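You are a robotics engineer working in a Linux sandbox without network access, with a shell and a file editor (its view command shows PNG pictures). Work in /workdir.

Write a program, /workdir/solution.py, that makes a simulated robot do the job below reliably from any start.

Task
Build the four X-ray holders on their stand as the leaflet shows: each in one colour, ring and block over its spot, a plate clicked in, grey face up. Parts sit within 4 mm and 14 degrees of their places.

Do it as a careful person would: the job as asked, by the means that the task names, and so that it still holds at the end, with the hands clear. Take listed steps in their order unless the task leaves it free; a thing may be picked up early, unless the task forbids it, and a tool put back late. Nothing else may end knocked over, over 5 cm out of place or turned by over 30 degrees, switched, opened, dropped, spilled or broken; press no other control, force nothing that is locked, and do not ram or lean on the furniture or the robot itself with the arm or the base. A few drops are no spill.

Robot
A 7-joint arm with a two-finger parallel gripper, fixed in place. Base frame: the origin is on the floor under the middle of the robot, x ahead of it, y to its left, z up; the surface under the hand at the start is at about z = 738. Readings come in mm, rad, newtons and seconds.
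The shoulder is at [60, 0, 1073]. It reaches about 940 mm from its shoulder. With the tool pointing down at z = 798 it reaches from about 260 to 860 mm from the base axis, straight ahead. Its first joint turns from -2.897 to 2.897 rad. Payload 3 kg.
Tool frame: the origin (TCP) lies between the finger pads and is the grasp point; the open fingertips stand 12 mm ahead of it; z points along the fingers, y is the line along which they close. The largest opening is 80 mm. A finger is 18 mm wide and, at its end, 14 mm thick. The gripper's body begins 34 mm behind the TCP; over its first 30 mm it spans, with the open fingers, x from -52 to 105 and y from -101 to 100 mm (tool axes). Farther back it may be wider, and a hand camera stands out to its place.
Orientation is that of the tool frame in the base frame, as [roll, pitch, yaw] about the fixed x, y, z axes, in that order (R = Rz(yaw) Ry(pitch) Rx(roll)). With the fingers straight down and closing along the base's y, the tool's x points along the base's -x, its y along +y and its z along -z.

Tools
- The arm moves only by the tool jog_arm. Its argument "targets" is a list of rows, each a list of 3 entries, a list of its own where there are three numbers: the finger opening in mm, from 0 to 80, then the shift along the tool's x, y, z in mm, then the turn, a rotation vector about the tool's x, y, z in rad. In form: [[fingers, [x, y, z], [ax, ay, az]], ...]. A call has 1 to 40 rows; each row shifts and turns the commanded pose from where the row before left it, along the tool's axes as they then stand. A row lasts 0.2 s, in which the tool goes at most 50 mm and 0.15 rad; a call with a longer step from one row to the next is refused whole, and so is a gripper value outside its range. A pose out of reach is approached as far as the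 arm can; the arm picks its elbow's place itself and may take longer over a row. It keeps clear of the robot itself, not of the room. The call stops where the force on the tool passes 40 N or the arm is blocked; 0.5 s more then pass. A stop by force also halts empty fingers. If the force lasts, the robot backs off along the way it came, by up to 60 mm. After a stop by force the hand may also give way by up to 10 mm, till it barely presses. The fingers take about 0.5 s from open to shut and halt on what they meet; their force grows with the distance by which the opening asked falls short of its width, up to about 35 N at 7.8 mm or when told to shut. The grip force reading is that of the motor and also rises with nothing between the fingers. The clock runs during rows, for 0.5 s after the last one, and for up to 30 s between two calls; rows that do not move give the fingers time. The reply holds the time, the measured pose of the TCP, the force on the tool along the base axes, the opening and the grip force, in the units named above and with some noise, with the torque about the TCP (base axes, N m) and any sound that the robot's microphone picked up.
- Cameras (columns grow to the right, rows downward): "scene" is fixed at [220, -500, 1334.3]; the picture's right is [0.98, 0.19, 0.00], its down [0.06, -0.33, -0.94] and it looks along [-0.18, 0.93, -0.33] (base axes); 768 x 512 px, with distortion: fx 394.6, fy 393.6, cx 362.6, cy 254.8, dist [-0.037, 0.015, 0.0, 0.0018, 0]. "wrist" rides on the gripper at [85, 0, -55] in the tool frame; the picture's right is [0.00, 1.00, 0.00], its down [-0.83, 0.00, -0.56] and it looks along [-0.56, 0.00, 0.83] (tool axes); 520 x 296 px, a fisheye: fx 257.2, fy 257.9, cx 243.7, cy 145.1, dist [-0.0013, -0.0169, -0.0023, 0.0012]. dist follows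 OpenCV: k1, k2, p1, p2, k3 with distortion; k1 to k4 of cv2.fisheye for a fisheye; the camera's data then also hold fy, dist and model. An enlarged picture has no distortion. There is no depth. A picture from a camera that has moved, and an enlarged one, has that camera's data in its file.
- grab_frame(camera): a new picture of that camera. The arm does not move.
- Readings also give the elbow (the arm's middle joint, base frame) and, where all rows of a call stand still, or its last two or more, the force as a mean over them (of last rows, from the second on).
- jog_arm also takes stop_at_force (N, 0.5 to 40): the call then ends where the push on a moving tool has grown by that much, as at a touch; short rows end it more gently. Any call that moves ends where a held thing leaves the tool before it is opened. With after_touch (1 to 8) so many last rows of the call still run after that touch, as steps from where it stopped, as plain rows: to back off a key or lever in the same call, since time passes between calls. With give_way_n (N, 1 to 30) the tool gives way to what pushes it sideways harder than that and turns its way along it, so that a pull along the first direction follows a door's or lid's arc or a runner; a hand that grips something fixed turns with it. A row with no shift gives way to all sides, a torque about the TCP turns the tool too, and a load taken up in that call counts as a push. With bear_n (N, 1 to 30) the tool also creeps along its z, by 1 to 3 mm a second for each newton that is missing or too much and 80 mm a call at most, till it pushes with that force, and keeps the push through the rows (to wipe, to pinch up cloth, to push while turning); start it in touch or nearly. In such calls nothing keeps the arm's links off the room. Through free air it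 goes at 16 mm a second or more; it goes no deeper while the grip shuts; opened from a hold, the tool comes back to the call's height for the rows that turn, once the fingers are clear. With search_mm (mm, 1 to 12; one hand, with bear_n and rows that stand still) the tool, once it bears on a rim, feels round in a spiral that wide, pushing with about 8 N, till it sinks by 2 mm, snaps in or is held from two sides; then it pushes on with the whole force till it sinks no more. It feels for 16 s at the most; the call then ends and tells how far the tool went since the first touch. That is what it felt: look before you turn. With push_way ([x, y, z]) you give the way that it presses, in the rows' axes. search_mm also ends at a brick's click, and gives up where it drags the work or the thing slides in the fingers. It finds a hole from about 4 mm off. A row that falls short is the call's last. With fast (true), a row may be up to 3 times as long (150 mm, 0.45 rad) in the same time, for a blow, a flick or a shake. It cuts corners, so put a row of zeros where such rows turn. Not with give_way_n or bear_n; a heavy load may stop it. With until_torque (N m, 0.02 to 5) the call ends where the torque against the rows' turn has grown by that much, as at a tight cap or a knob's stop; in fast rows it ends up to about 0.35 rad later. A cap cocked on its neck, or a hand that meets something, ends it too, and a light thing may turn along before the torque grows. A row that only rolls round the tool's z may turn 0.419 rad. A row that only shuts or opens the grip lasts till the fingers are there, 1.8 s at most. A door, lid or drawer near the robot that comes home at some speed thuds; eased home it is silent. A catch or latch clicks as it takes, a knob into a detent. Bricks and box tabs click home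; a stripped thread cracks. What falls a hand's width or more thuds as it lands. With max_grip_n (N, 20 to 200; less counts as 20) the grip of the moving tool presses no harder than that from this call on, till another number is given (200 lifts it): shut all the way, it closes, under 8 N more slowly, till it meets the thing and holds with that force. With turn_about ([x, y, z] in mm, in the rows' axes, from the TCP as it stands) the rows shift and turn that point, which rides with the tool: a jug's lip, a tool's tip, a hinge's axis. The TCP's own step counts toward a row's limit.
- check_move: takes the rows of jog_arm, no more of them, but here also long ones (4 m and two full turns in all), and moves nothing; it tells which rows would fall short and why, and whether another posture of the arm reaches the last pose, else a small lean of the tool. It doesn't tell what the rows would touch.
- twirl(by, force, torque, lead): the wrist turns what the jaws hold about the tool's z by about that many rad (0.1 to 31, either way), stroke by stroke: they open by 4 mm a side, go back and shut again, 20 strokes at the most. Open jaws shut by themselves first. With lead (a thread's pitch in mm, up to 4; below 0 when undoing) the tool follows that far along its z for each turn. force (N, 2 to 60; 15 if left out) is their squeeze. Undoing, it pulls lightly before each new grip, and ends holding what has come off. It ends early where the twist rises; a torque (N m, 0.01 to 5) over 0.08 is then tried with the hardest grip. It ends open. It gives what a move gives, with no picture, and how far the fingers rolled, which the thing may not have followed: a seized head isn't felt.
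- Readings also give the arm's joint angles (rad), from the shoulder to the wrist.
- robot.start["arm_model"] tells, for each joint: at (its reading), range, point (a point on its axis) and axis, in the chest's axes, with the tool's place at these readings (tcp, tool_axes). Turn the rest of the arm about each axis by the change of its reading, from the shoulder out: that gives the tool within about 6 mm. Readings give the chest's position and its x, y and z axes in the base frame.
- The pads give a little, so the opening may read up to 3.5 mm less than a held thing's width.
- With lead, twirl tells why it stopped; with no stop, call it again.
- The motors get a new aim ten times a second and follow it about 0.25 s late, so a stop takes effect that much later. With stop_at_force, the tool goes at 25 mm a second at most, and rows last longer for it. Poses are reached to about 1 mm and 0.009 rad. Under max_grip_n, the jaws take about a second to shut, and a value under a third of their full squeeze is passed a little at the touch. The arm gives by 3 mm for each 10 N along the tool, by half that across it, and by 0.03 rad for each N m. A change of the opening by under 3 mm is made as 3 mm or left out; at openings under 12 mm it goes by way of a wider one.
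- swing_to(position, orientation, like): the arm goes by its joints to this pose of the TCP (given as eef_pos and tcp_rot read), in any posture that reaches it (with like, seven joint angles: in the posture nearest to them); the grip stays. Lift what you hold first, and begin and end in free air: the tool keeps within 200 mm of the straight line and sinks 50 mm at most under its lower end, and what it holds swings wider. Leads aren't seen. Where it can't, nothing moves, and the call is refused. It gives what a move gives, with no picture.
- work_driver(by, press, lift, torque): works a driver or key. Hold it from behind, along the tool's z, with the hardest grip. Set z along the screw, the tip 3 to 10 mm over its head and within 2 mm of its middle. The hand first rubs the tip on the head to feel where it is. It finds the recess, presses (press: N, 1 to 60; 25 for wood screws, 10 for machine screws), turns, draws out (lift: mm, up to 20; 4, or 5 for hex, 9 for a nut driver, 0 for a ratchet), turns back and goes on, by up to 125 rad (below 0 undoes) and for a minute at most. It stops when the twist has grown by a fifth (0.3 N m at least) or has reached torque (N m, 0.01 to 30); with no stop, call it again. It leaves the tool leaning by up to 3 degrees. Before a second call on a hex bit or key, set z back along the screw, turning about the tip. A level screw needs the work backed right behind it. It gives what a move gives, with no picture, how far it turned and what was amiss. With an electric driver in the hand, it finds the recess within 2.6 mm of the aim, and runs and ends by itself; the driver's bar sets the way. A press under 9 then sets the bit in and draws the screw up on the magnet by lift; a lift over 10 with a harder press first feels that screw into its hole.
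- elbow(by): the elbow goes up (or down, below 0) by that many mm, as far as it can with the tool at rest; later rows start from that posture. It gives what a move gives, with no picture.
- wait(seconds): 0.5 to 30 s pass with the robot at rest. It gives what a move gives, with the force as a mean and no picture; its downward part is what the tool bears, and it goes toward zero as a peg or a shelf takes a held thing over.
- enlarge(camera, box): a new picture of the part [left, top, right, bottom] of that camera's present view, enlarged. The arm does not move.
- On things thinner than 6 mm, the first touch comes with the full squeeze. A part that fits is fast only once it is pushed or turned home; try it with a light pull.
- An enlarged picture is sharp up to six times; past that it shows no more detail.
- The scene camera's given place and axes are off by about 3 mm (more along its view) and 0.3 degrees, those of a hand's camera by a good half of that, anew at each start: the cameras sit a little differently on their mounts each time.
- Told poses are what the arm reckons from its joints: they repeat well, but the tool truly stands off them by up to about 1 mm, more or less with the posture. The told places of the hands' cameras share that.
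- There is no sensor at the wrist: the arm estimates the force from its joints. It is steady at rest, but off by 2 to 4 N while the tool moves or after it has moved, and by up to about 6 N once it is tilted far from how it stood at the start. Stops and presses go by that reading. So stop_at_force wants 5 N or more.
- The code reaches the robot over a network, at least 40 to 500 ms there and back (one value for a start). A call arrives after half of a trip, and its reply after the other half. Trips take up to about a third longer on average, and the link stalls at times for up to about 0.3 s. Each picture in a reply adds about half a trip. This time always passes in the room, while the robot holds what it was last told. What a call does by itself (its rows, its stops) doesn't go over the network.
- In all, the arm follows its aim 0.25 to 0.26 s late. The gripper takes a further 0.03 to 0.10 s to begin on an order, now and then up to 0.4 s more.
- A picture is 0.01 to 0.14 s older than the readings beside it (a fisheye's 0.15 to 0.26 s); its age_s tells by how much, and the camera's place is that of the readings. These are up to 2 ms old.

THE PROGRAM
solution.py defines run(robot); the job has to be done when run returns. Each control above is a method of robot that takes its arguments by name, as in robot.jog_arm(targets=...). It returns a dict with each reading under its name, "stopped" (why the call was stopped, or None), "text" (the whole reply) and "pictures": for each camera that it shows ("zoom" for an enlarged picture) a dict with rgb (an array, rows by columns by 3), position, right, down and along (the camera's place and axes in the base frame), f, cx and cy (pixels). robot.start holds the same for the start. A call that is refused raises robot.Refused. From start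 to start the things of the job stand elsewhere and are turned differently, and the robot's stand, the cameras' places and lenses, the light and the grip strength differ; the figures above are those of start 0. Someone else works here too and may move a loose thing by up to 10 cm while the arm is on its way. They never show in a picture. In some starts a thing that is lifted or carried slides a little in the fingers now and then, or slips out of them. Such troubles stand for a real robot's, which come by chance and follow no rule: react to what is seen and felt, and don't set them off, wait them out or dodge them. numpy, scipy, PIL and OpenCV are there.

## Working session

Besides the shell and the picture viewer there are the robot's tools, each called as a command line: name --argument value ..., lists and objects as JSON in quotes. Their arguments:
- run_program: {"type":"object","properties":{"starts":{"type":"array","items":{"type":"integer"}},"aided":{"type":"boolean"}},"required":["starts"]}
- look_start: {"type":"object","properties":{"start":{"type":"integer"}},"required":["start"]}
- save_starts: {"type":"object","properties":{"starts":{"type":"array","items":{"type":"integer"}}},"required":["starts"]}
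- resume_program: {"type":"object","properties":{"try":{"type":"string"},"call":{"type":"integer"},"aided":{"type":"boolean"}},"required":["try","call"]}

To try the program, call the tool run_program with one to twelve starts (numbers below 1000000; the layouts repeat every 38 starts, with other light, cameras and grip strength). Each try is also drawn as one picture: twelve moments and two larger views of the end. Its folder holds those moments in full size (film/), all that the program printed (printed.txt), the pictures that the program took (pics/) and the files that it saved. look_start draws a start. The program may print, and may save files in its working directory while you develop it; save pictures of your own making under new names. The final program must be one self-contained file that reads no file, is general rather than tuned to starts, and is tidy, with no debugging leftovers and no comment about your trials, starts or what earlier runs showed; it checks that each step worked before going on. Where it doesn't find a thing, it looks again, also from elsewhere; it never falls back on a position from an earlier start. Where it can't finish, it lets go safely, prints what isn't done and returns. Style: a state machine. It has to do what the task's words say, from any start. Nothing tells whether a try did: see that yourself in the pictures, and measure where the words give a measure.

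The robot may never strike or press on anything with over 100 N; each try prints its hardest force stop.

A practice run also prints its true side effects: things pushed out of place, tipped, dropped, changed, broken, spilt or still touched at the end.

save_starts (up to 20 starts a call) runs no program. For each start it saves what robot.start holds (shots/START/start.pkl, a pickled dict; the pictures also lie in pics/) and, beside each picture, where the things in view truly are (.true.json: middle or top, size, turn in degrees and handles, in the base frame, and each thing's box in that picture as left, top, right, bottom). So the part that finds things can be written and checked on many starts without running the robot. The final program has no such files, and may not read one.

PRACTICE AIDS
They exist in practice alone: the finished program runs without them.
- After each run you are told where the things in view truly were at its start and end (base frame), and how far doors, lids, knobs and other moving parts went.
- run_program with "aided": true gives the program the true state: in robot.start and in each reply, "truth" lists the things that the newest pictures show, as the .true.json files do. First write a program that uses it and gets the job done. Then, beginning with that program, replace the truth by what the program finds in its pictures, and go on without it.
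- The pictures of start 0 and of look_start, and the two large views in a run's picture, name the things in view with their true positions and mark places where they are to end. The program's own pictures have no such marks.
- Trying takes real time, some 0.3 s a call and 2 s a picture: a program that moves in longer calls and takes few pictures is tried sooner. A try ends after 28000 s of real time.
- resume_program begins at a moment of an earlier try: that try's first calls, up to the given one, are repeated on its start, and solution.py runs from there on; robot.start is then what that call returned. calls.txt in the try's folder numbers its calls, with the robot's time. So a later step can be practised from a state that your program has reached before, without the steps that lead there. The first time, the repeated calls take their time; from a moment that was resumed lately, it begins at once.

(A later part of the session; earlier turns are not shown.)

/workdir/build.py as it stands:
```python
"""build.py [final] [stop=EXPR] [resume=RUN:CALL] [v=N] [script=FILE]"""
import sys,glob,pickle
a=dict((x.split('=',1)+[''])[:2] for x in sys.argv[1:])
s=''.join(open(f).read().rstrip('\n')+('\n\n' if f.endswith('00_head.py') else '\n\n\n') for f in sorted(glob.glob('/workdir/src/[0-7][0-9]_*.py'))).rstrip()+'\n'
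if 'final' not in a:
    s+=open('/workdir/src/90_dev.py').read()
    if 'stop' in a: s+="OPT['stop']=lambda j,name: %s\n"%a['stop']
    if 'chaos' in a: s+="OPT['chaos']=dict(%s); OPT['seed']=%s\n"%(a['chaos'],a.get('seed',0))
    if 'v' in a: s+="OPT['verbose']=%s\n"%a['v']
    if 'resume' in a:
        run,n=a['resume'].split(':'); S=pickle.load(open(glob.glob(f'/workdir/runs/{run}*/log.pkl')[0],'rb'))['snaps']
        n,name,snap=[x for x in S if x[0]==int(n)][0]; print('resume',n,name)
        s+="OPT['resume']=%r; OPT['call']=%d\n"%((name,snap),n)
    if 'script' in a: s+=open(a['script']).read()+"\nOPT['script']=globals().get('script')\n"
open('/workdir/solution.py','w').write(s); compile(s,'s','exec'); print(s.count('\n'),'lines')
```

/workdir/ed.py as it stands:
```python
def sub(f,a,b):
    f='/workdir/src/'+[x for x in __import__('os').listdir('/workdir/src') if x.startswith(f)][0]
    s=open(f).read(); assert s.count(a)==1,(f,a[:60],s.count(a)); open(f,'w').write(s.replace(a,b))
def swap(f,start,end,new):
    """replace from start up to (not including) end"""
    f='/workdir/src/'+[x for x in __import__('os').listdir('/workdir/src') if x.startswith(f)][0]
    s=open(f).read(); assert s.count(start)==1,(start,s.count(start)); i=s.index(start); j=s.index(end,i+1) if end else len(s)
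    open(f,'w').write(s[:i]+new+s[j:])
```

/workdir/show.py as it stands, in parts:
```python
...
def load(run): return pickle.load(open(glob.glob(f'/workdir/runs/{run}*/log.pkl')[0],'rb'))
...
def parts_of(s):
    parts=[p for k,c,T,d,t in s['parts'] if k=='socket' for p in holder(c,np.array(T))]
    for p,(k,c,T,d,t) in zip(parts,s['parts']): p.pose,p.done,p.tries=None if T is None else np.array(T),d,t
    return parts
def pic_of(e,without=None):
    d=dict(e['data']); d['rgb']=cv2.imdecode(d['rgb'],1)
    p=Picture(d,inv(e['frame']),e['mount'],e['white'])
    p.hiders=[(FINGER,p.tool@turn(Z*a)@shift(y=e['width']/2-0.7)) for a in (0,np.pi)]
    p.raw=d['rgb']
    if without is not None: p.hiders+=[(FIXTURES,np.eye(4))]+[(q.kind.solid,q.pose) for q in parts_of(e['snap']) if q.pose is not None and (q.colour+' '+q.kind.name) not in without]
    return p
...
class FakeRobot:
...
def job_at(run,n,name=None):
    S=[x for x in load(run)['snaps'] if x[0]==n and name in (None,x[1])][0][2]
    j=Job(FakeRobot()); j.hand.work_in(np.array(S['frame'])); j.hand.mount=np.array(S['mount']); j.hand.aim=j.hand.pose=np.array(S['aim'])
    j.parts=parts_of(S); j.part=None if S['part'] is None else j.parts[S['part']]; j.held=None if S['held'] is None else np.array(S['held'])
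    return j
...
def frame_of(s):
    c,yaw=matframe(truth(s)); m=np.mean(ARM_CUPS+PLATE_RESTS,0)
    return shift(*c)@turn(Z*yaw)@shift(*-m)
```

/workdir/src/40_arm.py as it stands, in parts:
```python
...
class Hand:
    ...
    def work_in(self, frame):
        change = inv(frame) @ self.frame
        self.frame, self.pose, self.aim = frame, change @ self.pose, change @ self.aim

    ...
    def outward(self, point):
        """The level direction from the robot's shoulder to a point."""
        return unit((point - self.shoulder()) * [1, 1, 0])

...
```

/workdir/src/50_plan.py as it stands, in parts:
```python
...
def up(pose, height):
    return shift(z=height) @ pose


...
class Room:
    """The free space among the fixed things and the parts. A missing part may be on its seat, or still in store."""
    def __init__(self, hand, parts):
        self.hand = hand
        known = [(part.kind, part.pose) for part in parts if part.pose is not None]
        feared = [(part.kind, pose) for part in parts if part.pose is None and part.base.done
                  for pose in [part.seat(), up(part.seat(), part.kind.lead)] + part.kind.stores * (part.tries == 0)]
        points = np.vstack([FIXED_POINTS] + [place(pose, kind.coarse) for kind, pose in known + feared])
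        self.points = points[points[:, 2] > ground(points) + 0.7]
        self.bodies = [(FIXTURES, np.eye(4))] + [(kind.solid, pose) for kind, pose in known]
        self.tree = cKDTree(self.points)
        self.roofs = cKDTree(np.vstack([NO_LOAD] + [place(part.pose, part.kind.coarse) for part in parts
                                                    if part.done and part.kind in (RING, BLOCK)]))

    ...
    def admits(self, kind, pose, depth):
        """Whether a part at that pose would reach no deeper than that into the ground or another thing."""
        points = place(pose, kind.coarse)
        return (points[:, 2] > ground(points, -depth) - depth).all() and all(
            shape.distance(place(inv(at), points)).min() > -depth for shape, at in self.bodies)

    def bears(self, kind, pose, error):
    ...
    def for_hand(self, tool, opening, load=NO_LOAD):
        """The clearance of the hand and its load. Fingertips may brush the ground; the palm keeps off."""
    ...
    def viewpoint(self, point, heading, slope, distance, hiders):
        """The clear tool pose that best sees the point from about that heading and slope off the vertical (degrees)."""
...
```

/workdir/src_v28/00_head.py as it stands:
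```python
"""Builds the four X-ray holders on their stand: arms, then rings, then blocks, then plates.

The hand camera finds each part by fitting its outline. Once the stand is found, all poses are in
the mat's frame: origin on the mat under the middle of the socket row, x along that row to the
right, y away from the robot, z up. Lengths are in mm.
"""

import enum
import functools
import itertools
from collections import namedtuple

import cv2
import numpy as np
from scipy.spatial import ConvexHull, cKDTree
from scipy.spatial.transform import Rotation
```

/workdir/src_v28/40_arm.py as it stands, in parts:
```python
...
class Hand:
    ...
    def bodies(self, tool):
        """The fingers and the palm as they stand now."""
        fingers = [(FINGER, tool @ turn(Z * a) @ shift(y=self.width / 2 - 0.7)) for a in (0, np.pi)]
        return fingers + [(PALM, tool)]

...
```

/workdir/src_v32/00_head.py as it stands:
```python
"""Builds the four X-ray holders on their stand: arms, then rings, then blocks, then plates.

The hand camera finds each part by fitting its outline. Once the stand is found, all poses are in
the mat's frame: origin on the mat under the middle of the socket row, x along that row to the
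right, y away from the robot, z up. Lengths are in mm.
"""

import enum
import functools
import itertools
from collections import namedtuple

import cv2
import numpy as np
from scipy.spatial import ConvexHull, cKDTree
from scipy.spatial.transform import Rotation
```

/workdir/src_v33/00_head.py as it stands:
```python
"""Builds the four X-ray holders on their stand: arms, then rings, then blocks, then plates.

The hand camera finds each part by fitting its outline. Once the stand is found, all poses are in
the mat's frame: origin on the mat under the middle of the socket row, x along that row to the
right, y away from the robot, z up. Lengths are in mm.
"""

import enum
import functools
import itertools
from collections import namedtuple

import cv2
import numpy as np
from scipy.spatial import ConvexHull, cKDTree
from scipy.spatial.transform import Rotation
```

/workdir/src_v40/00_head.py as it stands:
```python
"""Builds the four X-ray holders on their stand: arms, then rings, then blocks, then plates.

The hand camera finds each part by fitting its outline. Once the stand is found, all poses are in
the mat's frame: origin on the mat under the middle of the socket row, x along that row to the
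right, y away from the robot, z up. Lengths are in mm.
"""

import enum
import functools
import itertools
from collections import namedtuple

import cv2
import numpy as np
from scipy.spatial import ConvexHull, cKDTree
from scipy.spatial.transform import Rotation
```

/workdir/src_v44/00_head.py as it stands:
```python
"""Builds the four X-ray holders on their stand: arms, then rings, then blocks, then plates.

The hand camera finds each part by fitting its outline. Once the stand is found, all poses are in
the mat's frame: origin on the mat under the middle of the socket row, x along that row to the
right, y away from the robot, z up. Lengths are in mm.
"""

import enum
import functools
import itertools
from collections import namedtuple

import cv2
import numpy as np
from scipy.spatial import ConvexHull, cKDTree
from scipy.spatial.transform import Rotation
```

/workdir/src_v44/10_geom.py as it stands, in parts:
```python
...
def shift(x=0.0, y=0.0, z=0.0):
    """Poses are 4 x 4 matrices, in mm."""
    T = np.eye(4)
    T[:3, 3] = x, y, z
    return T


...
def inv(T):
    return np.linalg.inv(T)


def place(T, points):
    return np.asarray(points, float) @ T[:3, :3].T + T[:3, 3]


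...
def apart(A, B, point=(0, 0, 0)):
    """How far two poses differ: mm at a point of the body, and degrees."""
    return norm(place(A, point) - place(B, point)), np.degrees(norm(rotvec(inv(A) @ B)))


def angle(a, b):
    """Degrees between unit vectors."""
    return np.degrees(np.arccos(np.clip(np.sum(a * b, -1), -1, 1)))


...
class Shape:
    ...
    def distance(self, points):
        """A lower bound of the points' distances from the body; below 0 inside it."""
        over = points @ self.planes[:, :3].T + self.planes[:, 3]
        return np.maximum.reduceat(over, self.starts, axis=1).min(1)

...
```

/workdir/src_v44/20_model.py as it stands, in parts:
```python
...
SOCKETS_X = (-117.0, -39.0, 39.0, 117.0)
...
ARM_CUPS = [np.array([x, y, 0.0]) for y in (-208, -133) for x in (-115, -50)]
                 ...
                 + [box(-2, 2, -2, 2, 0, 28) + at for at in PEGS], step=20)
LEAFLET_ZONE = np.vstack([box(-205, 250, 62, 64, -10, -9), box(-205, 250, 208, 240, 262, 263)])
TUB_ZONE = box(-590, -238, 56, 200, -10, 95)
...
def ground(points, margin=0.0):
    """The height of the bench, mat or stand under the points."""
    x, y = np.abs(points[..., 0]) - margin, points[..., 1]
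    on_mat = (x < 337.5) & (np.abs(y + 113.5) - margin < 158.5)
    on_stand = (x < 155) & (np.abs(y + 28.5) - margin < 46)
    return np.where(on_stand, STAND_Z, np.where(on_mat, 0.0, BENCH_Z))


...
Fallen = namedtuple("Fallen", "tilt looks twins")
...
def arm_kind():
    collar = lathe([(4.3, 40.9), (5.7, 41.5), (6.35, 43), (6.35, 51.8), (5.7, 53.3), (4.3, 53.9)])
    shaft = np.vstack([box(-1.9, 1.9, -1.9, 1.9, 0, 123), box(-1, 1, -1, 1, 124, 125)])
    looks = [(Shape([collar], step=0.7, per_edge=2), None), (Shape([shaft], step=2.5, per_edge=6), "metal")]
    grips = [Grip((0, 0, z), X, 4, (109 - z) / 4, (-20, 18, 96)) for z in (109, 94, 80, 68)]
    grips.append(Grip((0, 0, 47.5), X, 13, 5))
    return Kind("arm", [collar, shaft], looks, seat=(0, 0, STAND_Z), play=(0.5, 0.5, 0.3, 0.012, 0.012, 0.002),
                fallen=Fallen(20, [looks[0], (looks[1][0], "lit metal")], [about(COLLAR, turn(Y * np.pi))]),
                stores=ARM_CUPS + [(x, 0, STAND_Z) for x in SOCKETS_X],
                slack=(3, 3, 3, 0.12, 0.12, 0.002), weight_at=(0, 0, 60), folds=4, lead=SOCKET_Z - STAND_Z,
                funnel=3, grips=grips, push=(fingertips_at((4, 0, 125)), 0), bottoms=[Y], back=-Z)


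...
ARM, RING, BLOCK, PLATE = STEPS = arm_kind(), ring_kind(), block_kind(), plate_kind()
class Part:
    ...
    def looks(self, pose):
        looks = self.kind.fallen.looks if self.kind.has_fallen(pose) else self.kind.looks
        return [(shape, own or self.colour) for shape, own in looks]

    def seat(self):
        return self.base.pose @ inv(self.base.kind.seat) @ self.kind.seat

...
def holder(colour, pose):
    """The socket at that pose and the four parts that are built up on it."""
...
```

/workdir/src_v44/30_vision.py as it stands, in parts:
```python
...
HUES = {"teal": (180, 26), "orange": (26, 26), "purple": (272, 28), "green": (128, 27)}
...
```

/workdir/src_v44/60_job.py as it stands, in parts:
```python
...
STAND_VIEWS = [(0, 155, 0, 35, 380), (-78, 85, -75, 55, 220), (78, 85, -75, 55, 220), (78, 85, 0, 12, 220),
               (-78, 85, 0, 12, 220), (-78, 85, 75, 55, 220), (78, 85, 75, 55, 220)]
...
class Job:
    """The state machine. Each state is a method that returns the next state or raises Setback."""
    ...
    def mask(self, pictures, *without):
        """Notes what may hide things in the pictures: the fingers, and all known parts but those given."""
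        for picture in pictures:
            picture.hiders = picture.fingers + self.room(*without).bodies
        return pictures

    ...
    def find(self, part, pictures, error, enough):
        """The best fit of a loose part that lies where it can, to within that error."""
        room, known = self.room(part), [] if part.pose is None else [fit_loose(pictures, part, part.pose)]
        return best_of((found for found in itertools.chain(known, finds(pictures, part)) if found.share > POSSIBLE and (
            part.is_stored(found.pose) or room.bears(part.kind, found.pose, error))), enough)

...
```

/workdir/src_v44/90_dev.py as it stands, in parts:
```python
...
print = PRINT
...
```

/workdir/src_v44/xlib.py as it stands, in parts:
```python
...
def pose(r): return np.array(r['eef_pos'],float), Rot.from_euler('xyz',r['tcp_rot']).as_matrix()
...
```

```bash
cd /workdir && export OMP_NUM_THREADS=1 OPENBLAS_NUM_THREADS=1 && sed -n '98,185p;230,236p;262,268p;328,346p' runs/047_start136/detail.txt | grep "green arm\|green holder\|TRUTH" | cut -c1-170
```

```text
LOCATE the green holder's arm calls 158-158 t265 cpu 0.0
    TRUTH [-133.1 -209.7   75.5] tilt 18 mine None
SURVEY the green holder's arm calls 158-167 t279 cpu 2.8
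    fit green arm pics [45, 46, 47] x16 share 0.48 n361 [ -85.76 -220.79   47.1 ] r[ 53.2 -71.8 -86.7]
    fit green arm pics [47] x12 share 0.68 n161 [-104.65 -207.55   -1.79] r[ 54.1 -71.4 -85.9]
    TRUTH [-133.1 -209.7   75.5] tilt 18 mine None
SEARCH the green holder's arm calls 167-215 t356 cpu 14.7
    fit green arm pics [48, 49] x14 share 0.70 n141 [-104.84 -210.6    -1.72] r[ 64.2 -57.1 -68.3]
    fit green arm pics [49] x12 share 0.67 n133 [-105.02 -210.89   -1.52] r[ 64.4 -57.3 -68.3]
    fit green arm pics [52, 51, 50] x26 share 0.90 n405 [-114.71 -207.61   16.3 ] r[ 12.9 -13.8 -74.8]
    fit green arm pics [51] x22 share 0.84 n158 [-118.49 -196.17   11.12] r[ 16.3  -7.4 -44.7]
    fit green arm pics [50] x23 share 0.96 n130 [-112.51 -204.07   13.52] r[ 14.5 -13.4 -71.7]
    fit green arm pics [53, 54] x5 share 0.87 n325 [-114.67 -207.41   16.27] r[ 15.8 -12.1 -93.2]
    fit green arm pics [53] x10 share 0.76 n144 [-115.16 -201.95   16.91] r[ 15.5 -11.8 -65.6]
    fit green arm pics [56, 55] x27 share 0.97 n356 [-114.06 -207.68   16.88] r[ 15.9 -12.1 -93.2]
    fit green arm pics [56] x21 share 0.95 n179 [-113.72 -207.61   15.87] r[ 13.  -15.1 -77.8]
    fit green arm pics [55] x22 share 0.91 n175 [-112.83 -204.11   15.44] r[ 15.9 -12.7 -74.3]
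    fit green arm pics [57, 58] x3 share 0.00 n0 [39.  0. 14.] r[0. 0. 0.]
    fit green arm pics [59, 60] x8 share 0.84 n261 [-140.84 -219.45   19.38] r[ 11.8  25.  121.4]
    fit green arm pics [59] x12 share 0.83 n105 [-146.36 -219.66   11.92] r[ 14.2  24.2 120.9]
    fit green arm pics [63, 62, 61] x35 share 0.92 n534 [-113.81 -208.09   17.26] r[ 14.2 -13.7 -80.5]
    fit green arm pics [63] x22 share 0.94 n162 [-114.12 -208.11   15.09] r[ 15.5 -12.9 -87.5]
    fit green arm pics [62] x23 share 1.00 n179 [-113.99 -208.     15.76] r[ 14.8 -14.3 -80.4]
    fit green arm pics [61] x23 share 0.87 n176 [-113.93 -207.63   15.74] r[ 14.1 -14.5 -79. ]
    TRUTH [-133.1 -209.7   75.5] tilt 18 mine [-136.  -210.2   75.7]
LOCATE the green holder's arm calls 215-224 t372 cpu 4.8
    fit green arm pics [66, 65, 64] x34 share 0.90 n496 [-114.39 -207.84   16.54] r[ 15.7 -12.3 -91.8]
    fit green arm pics [66] x22 share 0.87 n153 [-110.97 -207.39   16.48] r[ 19.3 -16.4 -86.9]
    fit green arm pics [65] x22 share 0.76 n174 [-116.39 -207.25   14.55] r[ 14.  -10.2 -94.9]
    fit green arm pics [64] x22 share 0.90 n172 [-114.08 -207.78   14.93] r[ 15.2 -12.9 -91.9]
    TRUTH [-133.1 -209.7   75.5] tilt 18 mine None
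SURVEY the green holder's arm calls 224-233 t389 cpu 2.7
    fit green arm pics [67, 68, 69] x16 share 0.52 n361 [ -84.34 -222.62   55.73] r[ 57.7 -78.5 -84.1]
    fit green arm pics [69] x12 share 0.62 n162 [-105.29 -209.89    4.37] r[ 57.3 -79.4 -84.6]
    TRUTH [-133.1 -209.7   75.5] tilt 18 mine None
SEARCH the green holder's arm calls 233-278 t465 cpu 16.0
    fit green arm pics [70, 71] x18 share 0.69 n129 [-106.58 -204.08   14.74] r[ 83.8 -63.6 -54. ]
    fit green arm pics [71] x12 share 0.69 n123 [-106.7  -204.03   14.95] r[ 84.  -63.7 -53.8]
    fit green arm pics [74, 73, 72] x22 share 0.79 n398 [-113.96 -205.81   16.46] r[ 14.6 -13.7 -70.2]
    fit green arm pics [73] x22 share 0.87 n143 [-118.62 -196.92   13.22] r[ 16.6  -7.6 -41.8]
    fit green arm pics [72] x21 share 0.98 n122 [-112.39 -203.76   13.59] r[ 14.5 -13.6 -70.2]
    fit green arm pics [75, 76] x12 share 0.84 n319 [-114.89 -205.72   14.78] r[ 15.2 -11.5 -80.2]
    fit green arm pics [75] x22 share 0.80 n142 [-114.34 -201.16   14.99] r[ 15.7 -12.  -65.6]
    fit green arm pics [76] x11 share 0.84 n172 [-115.6  -206.35   14.61] r[ 14.  -10.9 -80.3]
    fit green arm pics [78, 77] x21 share 0.84 n355 [-113.81 -205.57   16.36] r[ 15.4 -13.  -74.4]
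    fit green arm pics [78] x21 share 0.85 n178 [-115.81 -204.94   15.04] r[ 13.8 -11.4 -74.5]
    fit green arm pics [77] x22 share 0.92 n175 [-113.16 -204.42   15.47] r[ 15.9 -12.9 -74.3]
    fit green arm pics [79, 80] x3 share 0.00 n0 [39.  0. 14.] r[0. 0. 0.]
    fit green arm pics [81, 82] x31 share 0.81 n260 [ -89.11 -191.28   58.65] r[ 81.8 -52.1 -49.4]
    fit green arm pics [81] x24 share 0.75 n124 [-165.65 -219.33   21.16] r[32.  42.5 96.3]
    fit green arm pics [82] x23 share 0.54 n120 [ -97.63 -199.22   89.95] r[115.6 -77.8 -33. ]
    fit green arm pics [84, 83] x28 share 0.99 n360 [-114.06 -207.38   16.47] r[ 14.1 -13.7 -79. ]
    fit green arm pics [84] x22 share 1.00 n179 [-118.02 -207.25   14.02] r[ 12.1 -11.3 -79.1]
    fit green arm pics [83] x22 share 0.97 n179 [-113.45 -208.1    16.44] r[ 14.6 -15.  -83.4]
    TRUTH [-133.1 -209.7   75.5] tilt 18 mine [-130.9 -211.5   76.2]
LOCATE the green holder's arm calls 278-284 t476 cpu 2.8
    fit green arm pics [86, 85] x25 share 0.96 n360 [-114.   -207.61   16.55] r[ 14.7 -13.3 -83.2]
    fit green arm pics [86] x22 share 0.97 n180 [-117.87 -207.11   14.24] r[ 12.4 -11.3 -79.1]
    fit green arm pics [85] x22 share 0.95 n178 [-113.58 -207.74   15.91] r[ 14.7 -14.7 -83.3]
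    TRUTH [-133.1 -209.7   75.5] tilt 18 mine [-135.9 -209.3   74.7]
PLAN the green holder's arm calls 284-284 t476 cpu 1.5
GRASP the green holder's arm calls 284-290 t490 cpu 0.1
    fit green arm pics [87] x2 share 0.73 n174 [-106.04 -208.73   19.95] r[-22.2 -23.2  88.1]
!! GRASP, the green holder's arm: it does not lie in the fingers as it should
RECOVER the green holder's arm calls 290-292 t493 cpu 0.0
LOCATE the green holder's arm calls 359-368 t605 cpu 5.0
    fit green arm pics [104, 103, 102] x39 share 0.89 n481 [-114.09 -207.9    16.79] r[  20.   -13.9 -101.3]
    fit green arm pics [104] x22 share 0.95 n157 [-112.13 -207.52   18.78] r[ 20.2 -17.4 -88.2]
    fit green arm pics [103] x22 share 0.71 n158 [-111.35 -208.59   14.88] r[ 19.7 -19.4 -94.1]
    fit green arm pics [102] x23 share 0.98 n142 [-114.57 -207.4    17.38] r[ 17.5 -15.2 -87.2]
    TRUTH [-135.9 -210.2   74.5] tilt 21 mine None
SURVEY the green holder's arm calls 368-377 t622 cpu 2.3
LOCATE the green holder's arm calls 404-413 t684 cpu 5.5
    fit green arm pics [119, 118, 117] x40 share 0.83 n508 [-116.27 -207.82   15.65] r[ 14.  -14.3 -77.6]
    fit green arm pics [119] x23 share 0.99 n159 [-116.15 -207.79   15.24] r[ 14.1 -14.4 -77.6]
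    fit green arm pics [118] x22 share 0.89 n175 [-116.46 -205.81   13.87] r[ 16.  -13.1 -81.6]
    fit green arm pics [117] x23 share 0.75 n157 [-111.62 -208.96   14.8 ] r[ 19.7 -19.2 -95.5]
    TRUTH [-135.9 -210.2   74.5] tilt 21 mine None
SURVEY the green holder's arm calls 413-422 t703 cpu 2.3
LOCATE the green holder's arm calls 497-506 t851 cpu 5.0
    fit green arm pics [150, 149, 148] x34 share 0.87 n517 [-115.94 -207.87   16.54] r[ 14.2 -14.4 -77.6]
    fit green arm pics [150] x22 share 0.97 n158 [-115.86 -207.99   13.4 ] r[ 14.3 -14.6 -77.6]
    fit green arm pics [149] x22 share 0.98 n176 [-117.13 -207.68   13.61] r[ 14.4 -14.3 -79. ]
    fit green arm pics [148] x23 share 0.84 n175 [-116.56 -205.41   13.89] r[ 15.1 -13.6 -74.5]
    TRUTH [-135.9 -210.2   74.5] tilt 21 mine [-140.7 -209.6   72.6]
PLAN the green holder's arm calls 506-506 t851 cpu 1.6
GRASP the green holder's arm calls 506-512 t867 cpu 0.1
    fit green arm pics [151] x2 share 0.70 n174 [-102.33 -208.12   23.26] r[-29.8 -30.1  90.2]
!! GRASP, the green holder's arm: it does not lie in the fingers as it should
RECOVER the green holder's arm calls 512-514 t870 cpu 0.0
LOCATE the green holder's arm calls 514-524 t884 cpu 4.7
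    fit green arm pics [154, 153, 152] x33 share 0.95 n480 [-114.16 -207.66   17.14] r[ 18.2 -15.2 -90.1]
    fit green arm pics [154] x21 share 0.99 n151 [-111.94 -207.32   16.99] r[ 18.6 -18.6 -78.7]
    fit green arm pics [153] x22 share 0.73 n160 [-111.61 -209.27   16.86] r[ 18.5 -19.6 -88.7]
    fit green arm pics [152] x23 share 0.75 n128 [-113.21 -203.5    18.22] r[ 20.2 -15.1 -71. ]
    TRUTH [-135.9 -210.2   74.5] tilt 21 mine None
SURVEY the green holder's arm calls 524-533 t902 cpu 2.4
```

```bash
cd /workdir && export OMP_NUM_THREADS=1 OPENBLAS_NUM_THREADS=1 && ./py show.py 047_start136 47,85,86,87,148,149,150,151 4 0.8 raw && cp tmp/a.png tmp/b.png && ./py show.py 047_start136 47,85,86,87,148,149,150,151 4 0.8
```

```text
(no output)
```

View /workdir/tmp/b.png

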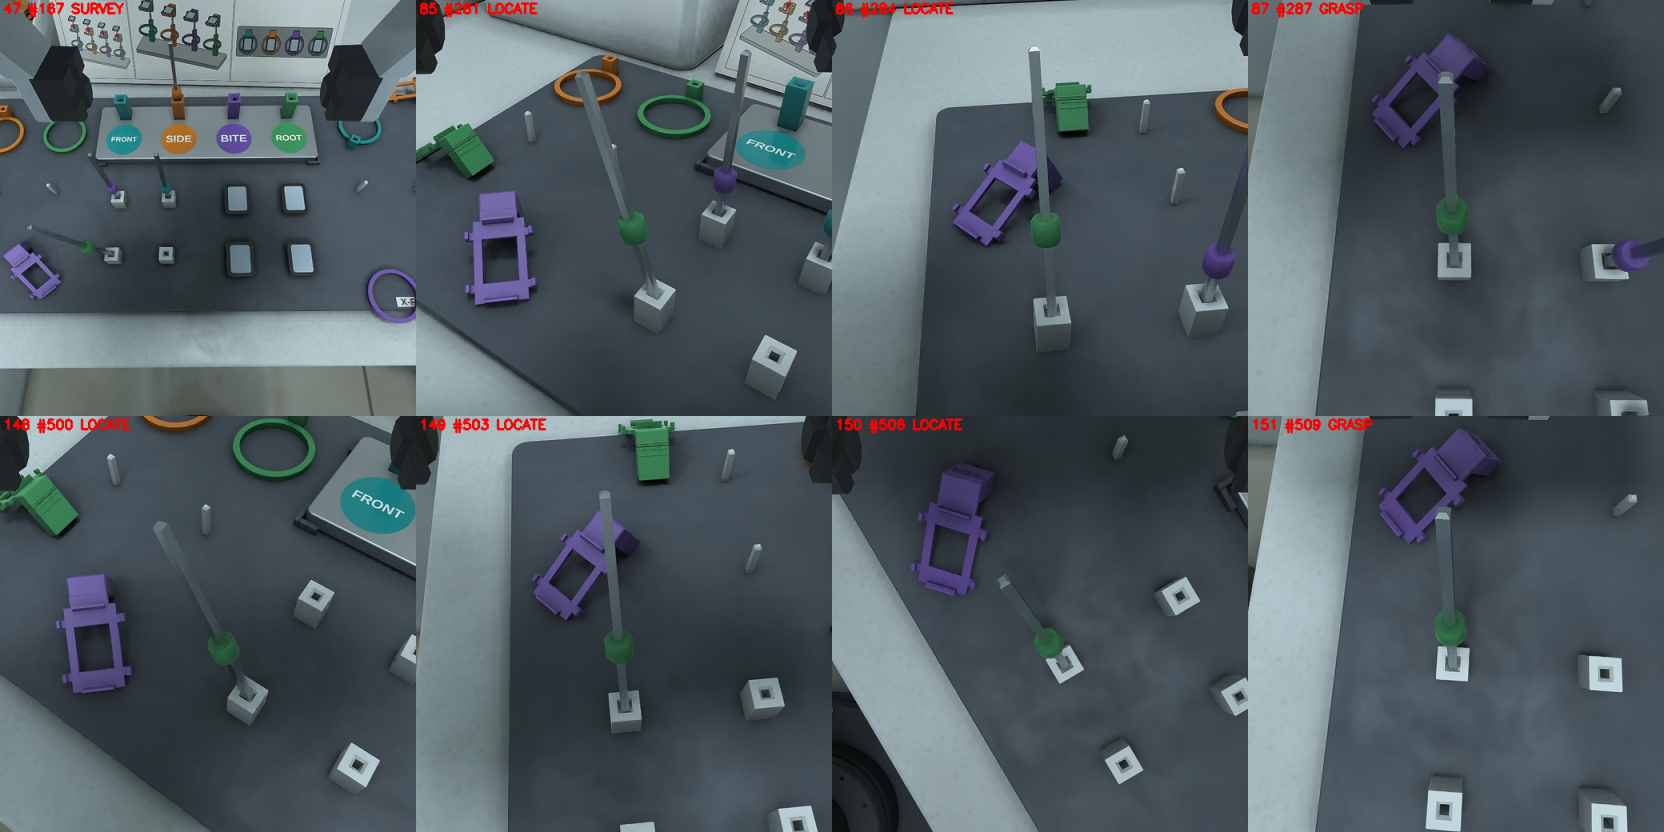

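View /workdir/tmp/a.png

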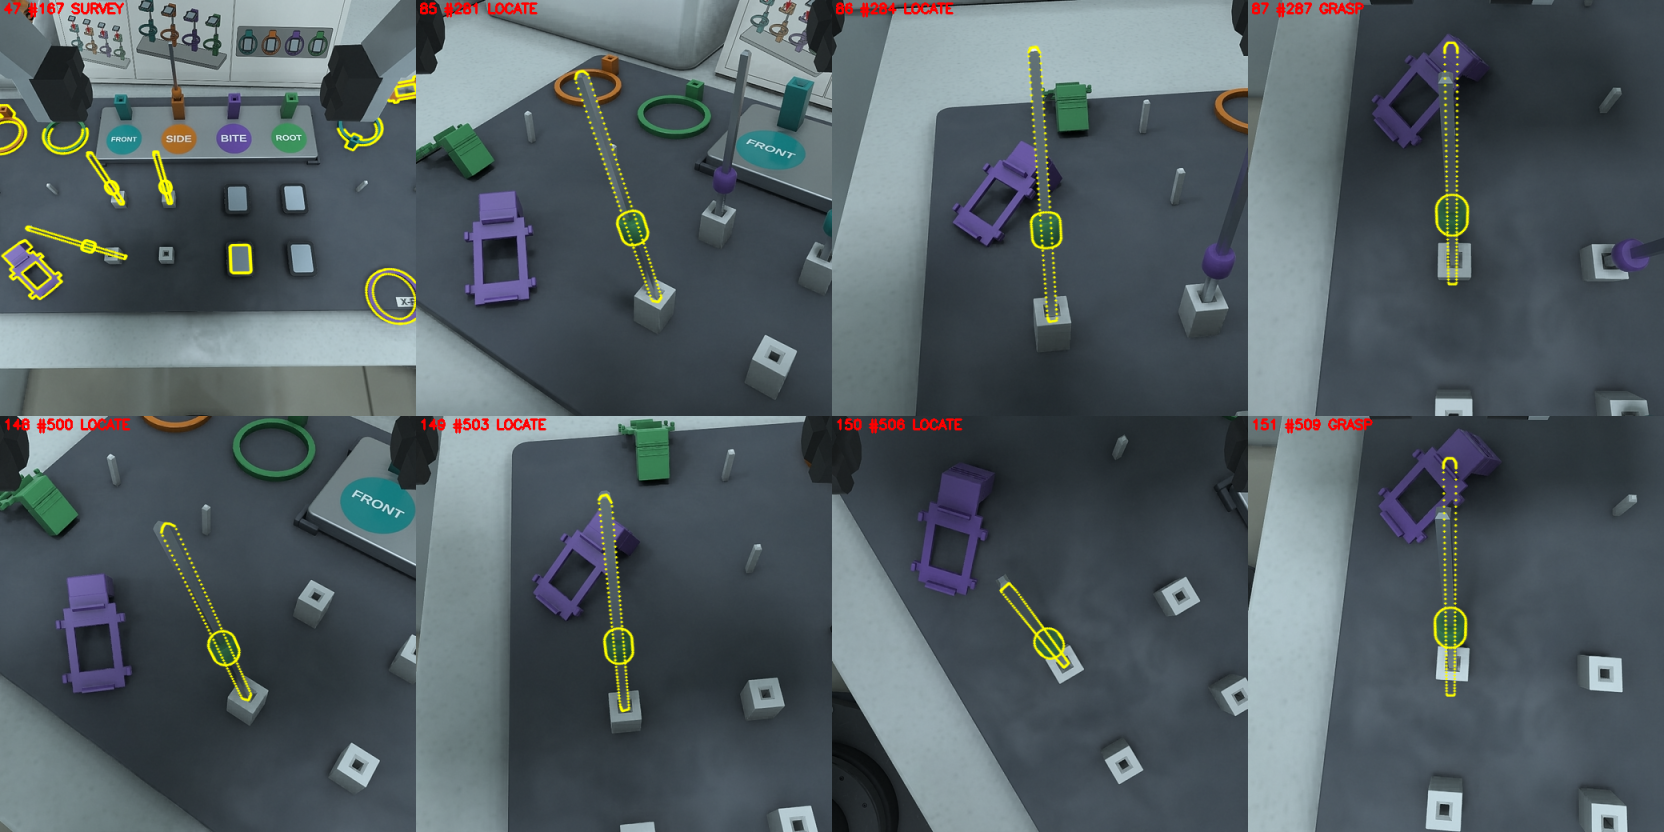

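```bash
cd /workdir && export OMP_NUM_THREADS=1 OPENBLAS_NUM_THREADS=1 && cat > tmp/e.py <<'E'
from ed import *
sub('20','LEAFLET_ZONE = np.vstack(','HOLES = cKDTree([cup[:2] for cup in ARM_CUPS] + [(x, 0) for x in SOCKETS_X])\nLEAFLET_ZONE = np.vstack(')
sub('20','fallen=Fallen(20, [looks[0]','fallen=Fallen(45, [looks[0]')
sub('50','''        return (points[:, 2] > ground(points, -depth) - depth).all() and all(
            shape.distance(place(inv(at), points)).min() > -depth for shape, at in self.bodies)
''','''        outside_holes = points[HOLES.query(points[:, :2])[0] > 5]
        return (points[:, 2] > ground(points, -depth) - depth).all() and all(
            shape.distance(place(inv(at), outside_holes)).min() > -depth for shape, at in self.bodies)
''')
E
./py tmp/e.py; cat > tmp/t1.py <<'E'
from show import *
L=load('047_start136')['log']
for idx in [(52,51,50),(56,55),(63,62,61),(66,65,64),(74,73,72),(78,77),(86,85),(104,103,102),(119,118,117),(150,149,148),(154,153,152),(45,46,47),(48,49)]:
    e=L[idx[0]]; j=job_at('047_start136',158); j.parts=parts_of(e['snap']); part=[p for p in j.parts if str(p)=="the green holder's arm"][0]
    pics=[pic_of(L[i]) for i in idx]
    for p in pics: p.fingers=p.hiders
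    j.mask(pics,part)
    f=j.find(part,pics,3 if idx[0]>49 else 8,0.9)
    print(idx, round(f.share,2), None if f.pose is None else (place(f.pose,[0,0,62.5]).round(1), angle(f.pose[:3,2],Z).round(1)))
E
./py tmp/t1.py
```

```text
(52, 51, 50) 0.92 (array([-133.6, -209.3,   75.9]), np.float64(18.0))
(56, 55) 0.97 (array([-133.1, -209.6,   76.4]), np.float64(17.8))
(63, 62, 61) 0.93 (array([-133.1, -209.9,   76.7]), np.float64(18.1))
(66, 65, 64) 0.9 (array([-133.5, -209.7,   76. ]), np.float64(17.8))
(74, 73, 72) 0.94 (array([-133.5, -209.2,   75.8]), np.float64(17.8))
(78, 77) 0.83 (array([-133.3, -210.1,   75.7]), np.float64(18.3))
(86, 85) 0.96 (array([-133.3, -209.6,   76. ]), np.float64(18.1))
(104, 103, 102) 0.96 (array([-136.8, -209.6,   75.5]), np.float64(21.2))
(119, 118, 117) 0.95 (array([-136.8, -209.6,   75. ]), np.float64(21.4))
(150, 149, 148) 0.95 (array([-136.6, -209.7,   75.5]), np.float64(21.5))
(154, 153, 152) 0.95 (array([-136.8, -209.5,   75.4]), np.float64(21.3))
(45, 46, 47) 0 None
(48, 49) 0.7 (array([-165.9, -217.9,    9.5]), np.float64(79.6))
```

```bash
cd /workdir && grep -n -A1 "def room" src_v*/60_job.py | grep Room; grep -n "feared" src_v*/50_plan.py | cut -c1-150; grep -n "Room(" src/[0-9]*.py; grep -l "def room" tmp/*.py
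```

```text
src_v15/60_job.py-39-        return Room(self.hand, [part for part in self.parts if part.pose is not None and part not in without])
src_v23/60_job.py-39-        return Room(self.hand, [part for part in self.parts if part.pose is not None and part not in without])
src_v28/60_job.py-38-        return Room(self.hand, [part for part in self.parts if part.pose is not None and part not in without])
src_v32/60_job.py-40-        return Room(self.hand, [part for part in self.parts if part.pose is not None and part not in without])
src_v33/60_job.py-40-        return Room(self.hand, [part for part in self.parts if part.pose is not None and part not in without])
src_v40/60_job.py-40-        return Room(self.hand, [part for part in self.parts if part.pose is not None and part not in without])
src_v44/60_job.py-40-        return Room(self.hand, [part for part in self.parts if part.pose is not None and part not in without])
src_v28/50_plan.py:30:        feared = [(part.kind, up(part.seat(), height)) for part in parts if part.pose is None and part.base.done
src_v28/50_plan.py:32:        points = np.vstack([FIXED_POINTS] + [place(pose, kind.coarse) for kind, pose in known + feared])
src_v32/50_plan.py:30:        feared = [(part.kind, pose) for part in parts if part.pose is None and part.base.done
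src_v32/50_plan.py:32:        points = np.vstack([FIXED_POINTS] + [place(pose, kind.coarse) for kind, pose in known + feared])
src_v33/50_plan.py:31:        feared = [(part.kind, pose) for part in parts if part.pose is None and part.base.done
src_v33/50_plan.py:33:        points = np.vstack([FIXED_POINTS] + [place(pose, kind.coarse) for kind, pose in known + feared])
src_v40/50_plan.py:44:        feared = [(part.kind, pose) for part in parts if part.pose is None and part.base.done
src_v40/50_plan.py:46:        points = np.vstack([FIXED_POINTS] + [place(pose, kind.coarse) for kind, pose in known + feared])
src_v44/50_plan.py:48:        feared = [(part.kind, pose) for part in parts if part.pose is None and part.base.done
src_v44/50_plan.py:50:        points = np.vstack([FIXED_POINTS] + [place(pose, kind.coarse) for kind, pose in known + feared])
src/60_job.py:40:        return Room(self.hand, [part for part in self.parts if part.pose is not None and part not in without])
```

```bash
cd /workdir && export OMP_NUM_THREADS=1 OPENBLAS_NUM_THREADS=1 && cat > tmp/t2.py <<'E'
from show import *
for s in (0,3,7,11,14,18,21,24):
    j=Job(FakeRobot()); h=j.hand; h.work_in(frame_of(s))
    j.parts=[p for x,c in zip(SOCKETS_X,HUES) for p in holder(c,shift(x))]
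    old=Room(h,[p for p in j.parts if p.pose is not None]); new=Room(h,j.parts)
    for p,at in zip([p for p in j.parts if p.kind is ARM],ARM_CUPS): p.pose=shift(*at)
    real=Room(h,[p for p in j.parts if p.pose is not None])
    out=[]
    for x,size,swerve,slope,dist in STAND_VIEWS:
        pt=np.array([x,-28,30.]); o=h.outward(pt); hd=np.degrees(np.arctan2(o[1],o[0]))+swerve
        a,b=(r.viewpoint(pt,hd,slope,dist,old.bodies[:1]) for r in (old,new))
        out.append('%3.0f/%2.0f z%3.0f gap%3.0f'%(*apart(a,b),a[2,3],real.for_hand(a,80)))
    print(s,' | '.join(out))
E
./py tmp/t2.py
```

```text
0   0/ 0 z287 gap 90 |   0/ 0 z135 gap 33 | 100/ 0 z135 gap 39 |  28/12 z162 gap 90 |  28/12 z162 gap 90 |  61/20 z135 gap 39 |   0/ 0 z135 gap 90
3   0/ 0 z287 gap 90 |   0/ 0 z135 gap 34 | 100/ 0 z135 gap 36 |  28/12 z162 gap 90 |  28/12 z162 gap 90 |  61/20 z135 gap 38 |   0/ 0 z135 gap 90
7   0/ 0 z287 gap 90 |   0/ 0 z135 gap 30 | 100/ 0 z135 gap 40 |  50/ 0 z162 gap 90 |  50/ 0 z162 gap 90 |  61/20 z135 gap 41 |   0/ 0 z135 gap 90
11   0/ 0 z287 gap 90 |   0/ 0 z135 gap 34 | 100/ 0 z135 gap 35 |  50/ 0 z162 gap 90 |  50/ 0 z162 gap 90 |  61/20 z135 gap 39 |   0/ 0 z135 gap 90
14   0/ 0 z287 gap 90 |   0/ 0 z135 gap 26 |  61/20 z135 gap 44 |  28/12 z162 gap 90 |  28/12 z162 gap 90 |  61/20 z135 gap 44 |   0/ 0 z135 gap 90
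18   0/ 0 z287 gap 90 |   0/ 0 z135 gap 25 |  61/20 z135 gap 45 |  28/12 z162 gap 90 |  28/12 z162 gap 90 | 100/ 0 z135 gap 44 |   0/ 0 z135 gap 90
21   0/ 0 z287 gap 90 |   0/ 0 z135 gap 25 |  56/40 z135 gap 44 |  28/12 z162 gap 90 |  28/12 z162 gap 90 | 100/ 0 z135 gap 45 |   0/ 0 z135 gap 90
24   0/ 0 z287 gap 90 |   0/ 0 z135 gap 41 | 100/ 0 z135 gap 26 |  66/12 z162 gap 90 |  50/ 0 z162 gap 90 | 100/ 0 z135 gap 31 |   0/ 0 z135 gap 90
```

```bash
cd /workdir && export OMP_NUM_THREADS=1 OPENBLAS_NUM_THREADS=1 && cat > tmp/e.py <<'E'
from ed import *
sub('50','''                  for pose in [part.seat(), up(part.seat(), part.kind.lead)] + part.kind.stores * (part.tries == 0)]
''','''                  for pose in ([part.seat(), up(part.seat(), part.kind.lead)] if part.tries else part.kind.stores)]
''')
sub('60','[part for part in self.parts if part.pose is not None and part not in without]','[part for part in self.parts if part not in without]')
E
./py tmp/e.py; ./py tmp/t2.py
```

```text
0   0/ 0 z287 gap 90 |   0/ 0 z135 gap 33 |  52/12 z135 gap 39 |   0/ 0 z162 gap 90 |   0/ 0 z162 gap 90 |  52/12 z135 gap 39 |   0/ 0 z135 gap 90
3   0/ 0 z287 gap 90 |   0/ 0 z135 gap 34 |  52/12 z135 gap 36 |   0/ 0 z162 gap 90 |  28/12 z162 gap 90 |  52/12 z135 gap 38 |   0/ 0 z135 gap 90
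7   0/ 0 z287 gap 90 |   0/ 0 z135 gap 30 |  52/12 z135 gap 40 |  28/12 z162 gap 90 |  28/12 z162 gap 90 |  52/12 z135 gap 41 |   0/ 0 z135 gap 90
11   0/ 0 z287 gap 90 |   0/ 0 z135 gap 34 |  52/12 z135 gap 35 |  28/12 z162 gap 90 |  28/12 z162 gap 90 |  52/12 z135 gap 39 |   0/ 0 z135 gap 90
14   0/ 0 z287 gap 90 |   0/ 0 z135 gap 26 |  28/20 z135 gap 44 |   0/ 0 z162 gap 90 |   0/ 0 z162 gap 90 |  52/12 z135 gap 44 |   0/ 0 z135 gap 90
18   0/ 0 z287 gap 90 |   0/ 0 z135 gap 25 |  28/20 z135 gap 45 |   0/ 0 z162 gap 90 |   0/ 0 z162 gap 90 |  52/12 z135 gap 44 |   0/ 0 z135 gap 90
21   0/ 0 z287 gap 90 |   0/ 0 z135 gap 25 |  28/20 z135 gap 44 |   0/ 0 z162 gap 90 |   0/ 0 z162 gap 90 |  52/12 z135 gap 45 |   0/ 0 z135 gap 90
24   0/ 0 z287 gap 90 |   0/ 0 z135 gap 41 |  52/12 z135 gap 26 |  28/12 z162 gap 90 |  28/12 z162 gap 90 |  52/12 z135 gap 31 |   0/ 0 z135 gap 90
```

```bash
cd /workdir && python3 build.py "stop=name=='CHOOSE'"
```

```text
1951 lines
```

run_program --starts '[131,135,138]' --aided true

```text
start 131: the program ran to its end; ended at 126 s after 88 calls; force stops 0; side effects: none; picture: runs/048_start131/film.png
truly, at the start (base frame, mm): teal collared arm middle [492.0, 363.0, 809.0], turned -47.0 degrees; teal aiming ring middle [674.0, 160.0, 756.0], turned -133.0 degrees; teal holder block middle [727.0, 71.0, 748.0], turned 30.0 degrees; orange collared arm middle [437.0, 312.0, 809.0], turned -47.0 degrees; orange aiming ring middle [246.0, 463.0, 756.0], turned -109.0 degrees; orange holder block middle [624.0, 97.0, 753.0], turned 123.0 degrees; purple collared arm middle [448.0, 411.0, 809.0], turned -47.0 degrees; purple aiming ring middle [828.0, 128.0, 753.0], turned -96.0 degrees; purple holder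 block middle [315.0, 394.0, 752.0], turned -47.0 degrees; green collared arm middle [393.0, 360.0, 809.0], turned -47.0 degrees; green aiming ring middle [457.0, 583.0, 756.0], turned 150.0 degrees; green holder block middle [353.0, 532.0, 763.0], turned -71.0 degrees; sleeved plate middle [553.0, 297.0, 757.0], turned -47.0 degrees; sleeved plate middle [495.0, 243.0, 757.0], turned -47.0 degrees; sleeved plate middle [604.0, 242.0, 757.0], turned -47.0 degrees; sleeved plate middle [546.0, 188.0, 757.0], turned -47.0 degrees
truly, at the end (base frame, mm): teal collared arm middle [492.0, 363.0, 809.0], turned -47.0 degrees; teal aiming ring middle [674.0, 160.0, 756.0], turned -133.0 degrees; teal holder block middle [727.0, 71.0, 748.0], turned 30.0 degrees; orange collared arm middle [437.0, 312.0, 809.0], turned -47.0 degrees; orange aiming ring middle [246.0, 463.0, 756.0], turned -109.0 degrees; orange holder block middle [624.0, 97.0, 753.0], turned 123.0 degrees; purple collared arm middle [448.0, 411.0, 809.0], turned -47.0 degrees; purple aiming ring middle [828.0, 128.0, 753.0], turned -96.0 degrees; purple holder block middle [315.0, 394.0, 752.0], turned -47.0 degrees; green collared arm middle [393.0, 360.0, 809.0], turned -47.0 degrees; green aiming ring middle [457.0, 583.0, 756.0], turned 150.0 degrees; green holder block middle [353.0, 532.0, 763.0], turned -71.0 degrees; sleeved plate middle [553.0, 297.0, 757.0], turned -47.0 degrees; sleeved plate middle [495.0, 243.0, 757.0], turned -47.0 degrees; sleeved plate middle [604.0, 242.0, 757.0], turned -47.0 degrees; sleeved plate middle [546.0, 188.0, 757.0], turned -47.0 degrees
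STOPPED by dev

start 135: the program ran to its end; ended at 135 s after 87 calls; force stops 0; side effects: none; picture: runs/048_start135/film.png
truly, at the start (base frame, mm): teal collared arm middle [320.0, 617.0, 807.0], turned -30.0 degrees; teal aiming ring middle [601.0, 585.0, 754.0], turned -30.0 degrees; teal holder block middle [786.0, 487.0, 741.0], turned 31.0 degrees; orange collared arm middle [282.0, 552.0, 807.0], turned -30.0 degrees; orange aiming ring middle [162.0, 842.0, 754.0], turned -30.0 degrees; orange holder block middle [528.0, 514.0, 751.0], turned 151.0 degrees; purple collared arm middle [264.0, 649.0, 807.0], turned -30.0 degrees; purple aiming ring middle [698.0, 575.0, 754.0], turned -50.0 degrees; purple holder block middle [169.0, 674.0, 751.0], turned 14.0 degrees; green collared arm middle [226.0, 585.0, 807.0], turned -30.0 degrees; green aiming ring middle [241.0, 795.0, 754.0], turned -30.0 degrees; green holder block middle [86.0, 713.0, 751.0], turned 177.0 degrees; sleeved plate middle [398.0, 571.0, 755.0], turned -30.0 degrees; sleeved plate middle [358.0, 502.0, 755.0], turned -30.0 degrees; sleeved plate middle [463.0, 534.0, 755.0], turned -30.0 degrees; sleeved plate middle [422.0, 464.0, 755.0], turned -30.0 degrees
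truly, at the end (base frame, mm): teal collared arm middle [320.0, 617.0, 807.0], turned -30.0 degrees; teal aiming ring middle [601.0, 585.0, 754.0], turned -30.0 degrees; teal holder block middle [786.0, 487.0, 741.0], turned 31.0 degrees; orange collared arm middle [282.0, 552.0, 807.0], turned -30.0 degrees; orange aiming ring middle [162.0, 842.0, 754.0], turned -30.0 degrees; orange holder block middle [528.0, 514.0, 751.0], turned 151.0 degrees; purple collared arm middle [264.0, 649.0, 807.0], turned -30.0 degrees; purple aiming ring middle [698.0, 575.0, 754.0], turned -50.0 degrees; purple holder block middle [169.0, 674.0, 751.0], turned 14.0 degrees; green collared arm middle [226.0, 585.0, 807.0], turned -30.0 degrees; green aiming ring middle [241.0, 795.0, 754.0], turned -30.0 degrees; green holder block middle [86.0, 713.0, 751.0], turned 177.0 degrees; sleeved plate middle [398.0, 571.0, 755.0], turned -30.0 degrees; sleeved plate middle [358.0, 502.0, 755.0], turned -30.0 degrees; sleeved plate middle [463.0, 534.0, 755.0], turned -30.0 degrees; sleeved plate middle [422.0, 464.0, 755.0], turned -30.0 degrees
STOPPED by dev

start 138: the program ran to its end; ended at 131 s after 89 calls; force stops 0; side effects: none; picture: runs/048_start138/film.png
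truly, at the start (base frame, mm): teal collared arm middle [520.0, 259.0, 810.0], turned -50.0 degrees; teal aiming ring middle [772.0, 134.0, 756.0], turned -50.0 degrees; teal holder block middle [719.0, -9.0, 754.0], turned 51.0 degrees; orange collared arm middle [462.0, 212.0, 810.0], turned -50.0 degrees; orange aiming ring middle [448.0, 525.0, 756.0], turned -50.0 degrees; orange holder block middle [643.0, 63.0, 754.0], turned 106.0 degrees; purple collared arm middle [478.0, 309.0, 810.0], turned -50.0 degrees; purple aiming ring middle [897.0, 19.0, 746.0], turned -40.0 degrees; purple holder block middle [401.0, 329.0, 754.0], turned 19.0 degrees; green collared arm middle [421.0, 262.0, 810.0], turned -50.0 degrees; green aiming ring middle [507.0, 454.0, 756.0], turned -50.0 degrees; green holder block middle [374.0, 427.0, 754.0], turned 81.0 degrees; sleeved plate middle [577.0, 190.0, 758.0], turned -50.0 degrees; sleeved plate middle [516.0, 139.0, 758.0], turned -50.0 degrees; sleeved plate middle [625.0, 132.0, 758.0], turned -50.0 degrees; sleeved plate middle [563.0, 81.0, 758.0], turned -50.0 degrees
truly, at the end (base frame, mm): teal collared arm middle [520.0, 259.0, 810.0], turned -50.0 degrees; teal aiming ring middle [772.0, 134.0, 756.0], turned -50.0 degrees; teal holder block middle [719.0, -9.0, 754.0], turned 51.0 degrees; orange collared arm middle [462.0, 212.0, 810.0], turned -50.0 degrees; orange aiming ring middle [448.0, 525.0, 756.0], turned -50.0 degrees; orange holder block middle [643.0, 63.0, 754.0], turned 106.0 degrees; purple collared arm middle [478.0, 309.0, 810.0], turned -50.0 degrees; purple aiming ring middle [897.0, 19.0, 746.0], turned -40.0 degrees; purple holder block middle [401.0, 329.0, 754.0], turned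 19.0 degrees; green collared arm middle [421.0, 262.0, 810.0], turned -50.0 degrees; green aiming ring middle [507.0, 454.0, 756.0], turned -50.0 degrees; green holder block middle [374.0, 427.0, 754.0], turned 81.0 degrees; sleeved plate middle [577.0, 190.0, 758.0], turned -50.0 degrees; sleeved plate middle [516.0, 139.0, 758.0], turned -50.0 degrees; sleeved plate middle [625.0, 132.0, 758.0], turned -50.0 degrees; sleeved plate middle [563.0, 81.0, 758.0], turned -50.0 degrees
STOPPED by dev
```

```bash
cd /workdir && for s in 131 135 138; do tail -qn1 runs/047_start$s/detail.txt runs/048_start$s/detail.txt; done; python3 build.py resume=047_start136:158 "stop=name=='CHOOSE' and all(p.done for p in j.parts if p.kind is ARM and p.colour=='green')"
```

```text
frame [624.7402, 415.0602, 746.6477, -0.0002, -0.0003, -0.8256] mount [-1.7961, -1.6555, -2.1904, -0.0021, 0.0022, 0.0086]
frame [624.9722, 415.3764, 747.4063, -0.0002, -0.0003, -0.8265] mount [-2.061, -0.49, -2.1846, -0.0003, 0.003, 0.0101]
frame [430.6601, 705.7775, 744.6875, -0.0001, 0.0003, -0.5297] mount [2.4558, 0.5432, 1.4334, 0.0001, 0.0009, -0.0009]
frame [430.6615, 705.7835, 744.9913, -0.0001, 0.0003, -0.5296] mount [2.2986, 0.4296, 1.3378, -0.0008, 0.0014, -0.0008]
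frame [653.2113, 306.1962, 747.8645, -0.0001, 0.0001, -0.8769] mount [-0.6011, -1.5178, -0.4007, 0.0003, -0.0007, -0.0038]
frame [653.3664, 306.049, 748.5287, -0.0002, -0.0002, -0.8785] mount [-0.5156, -1.105, -0.7689, 0.0002, -0.0017, -0.0022]
resume 158 CHOOSE
1952 lines
```

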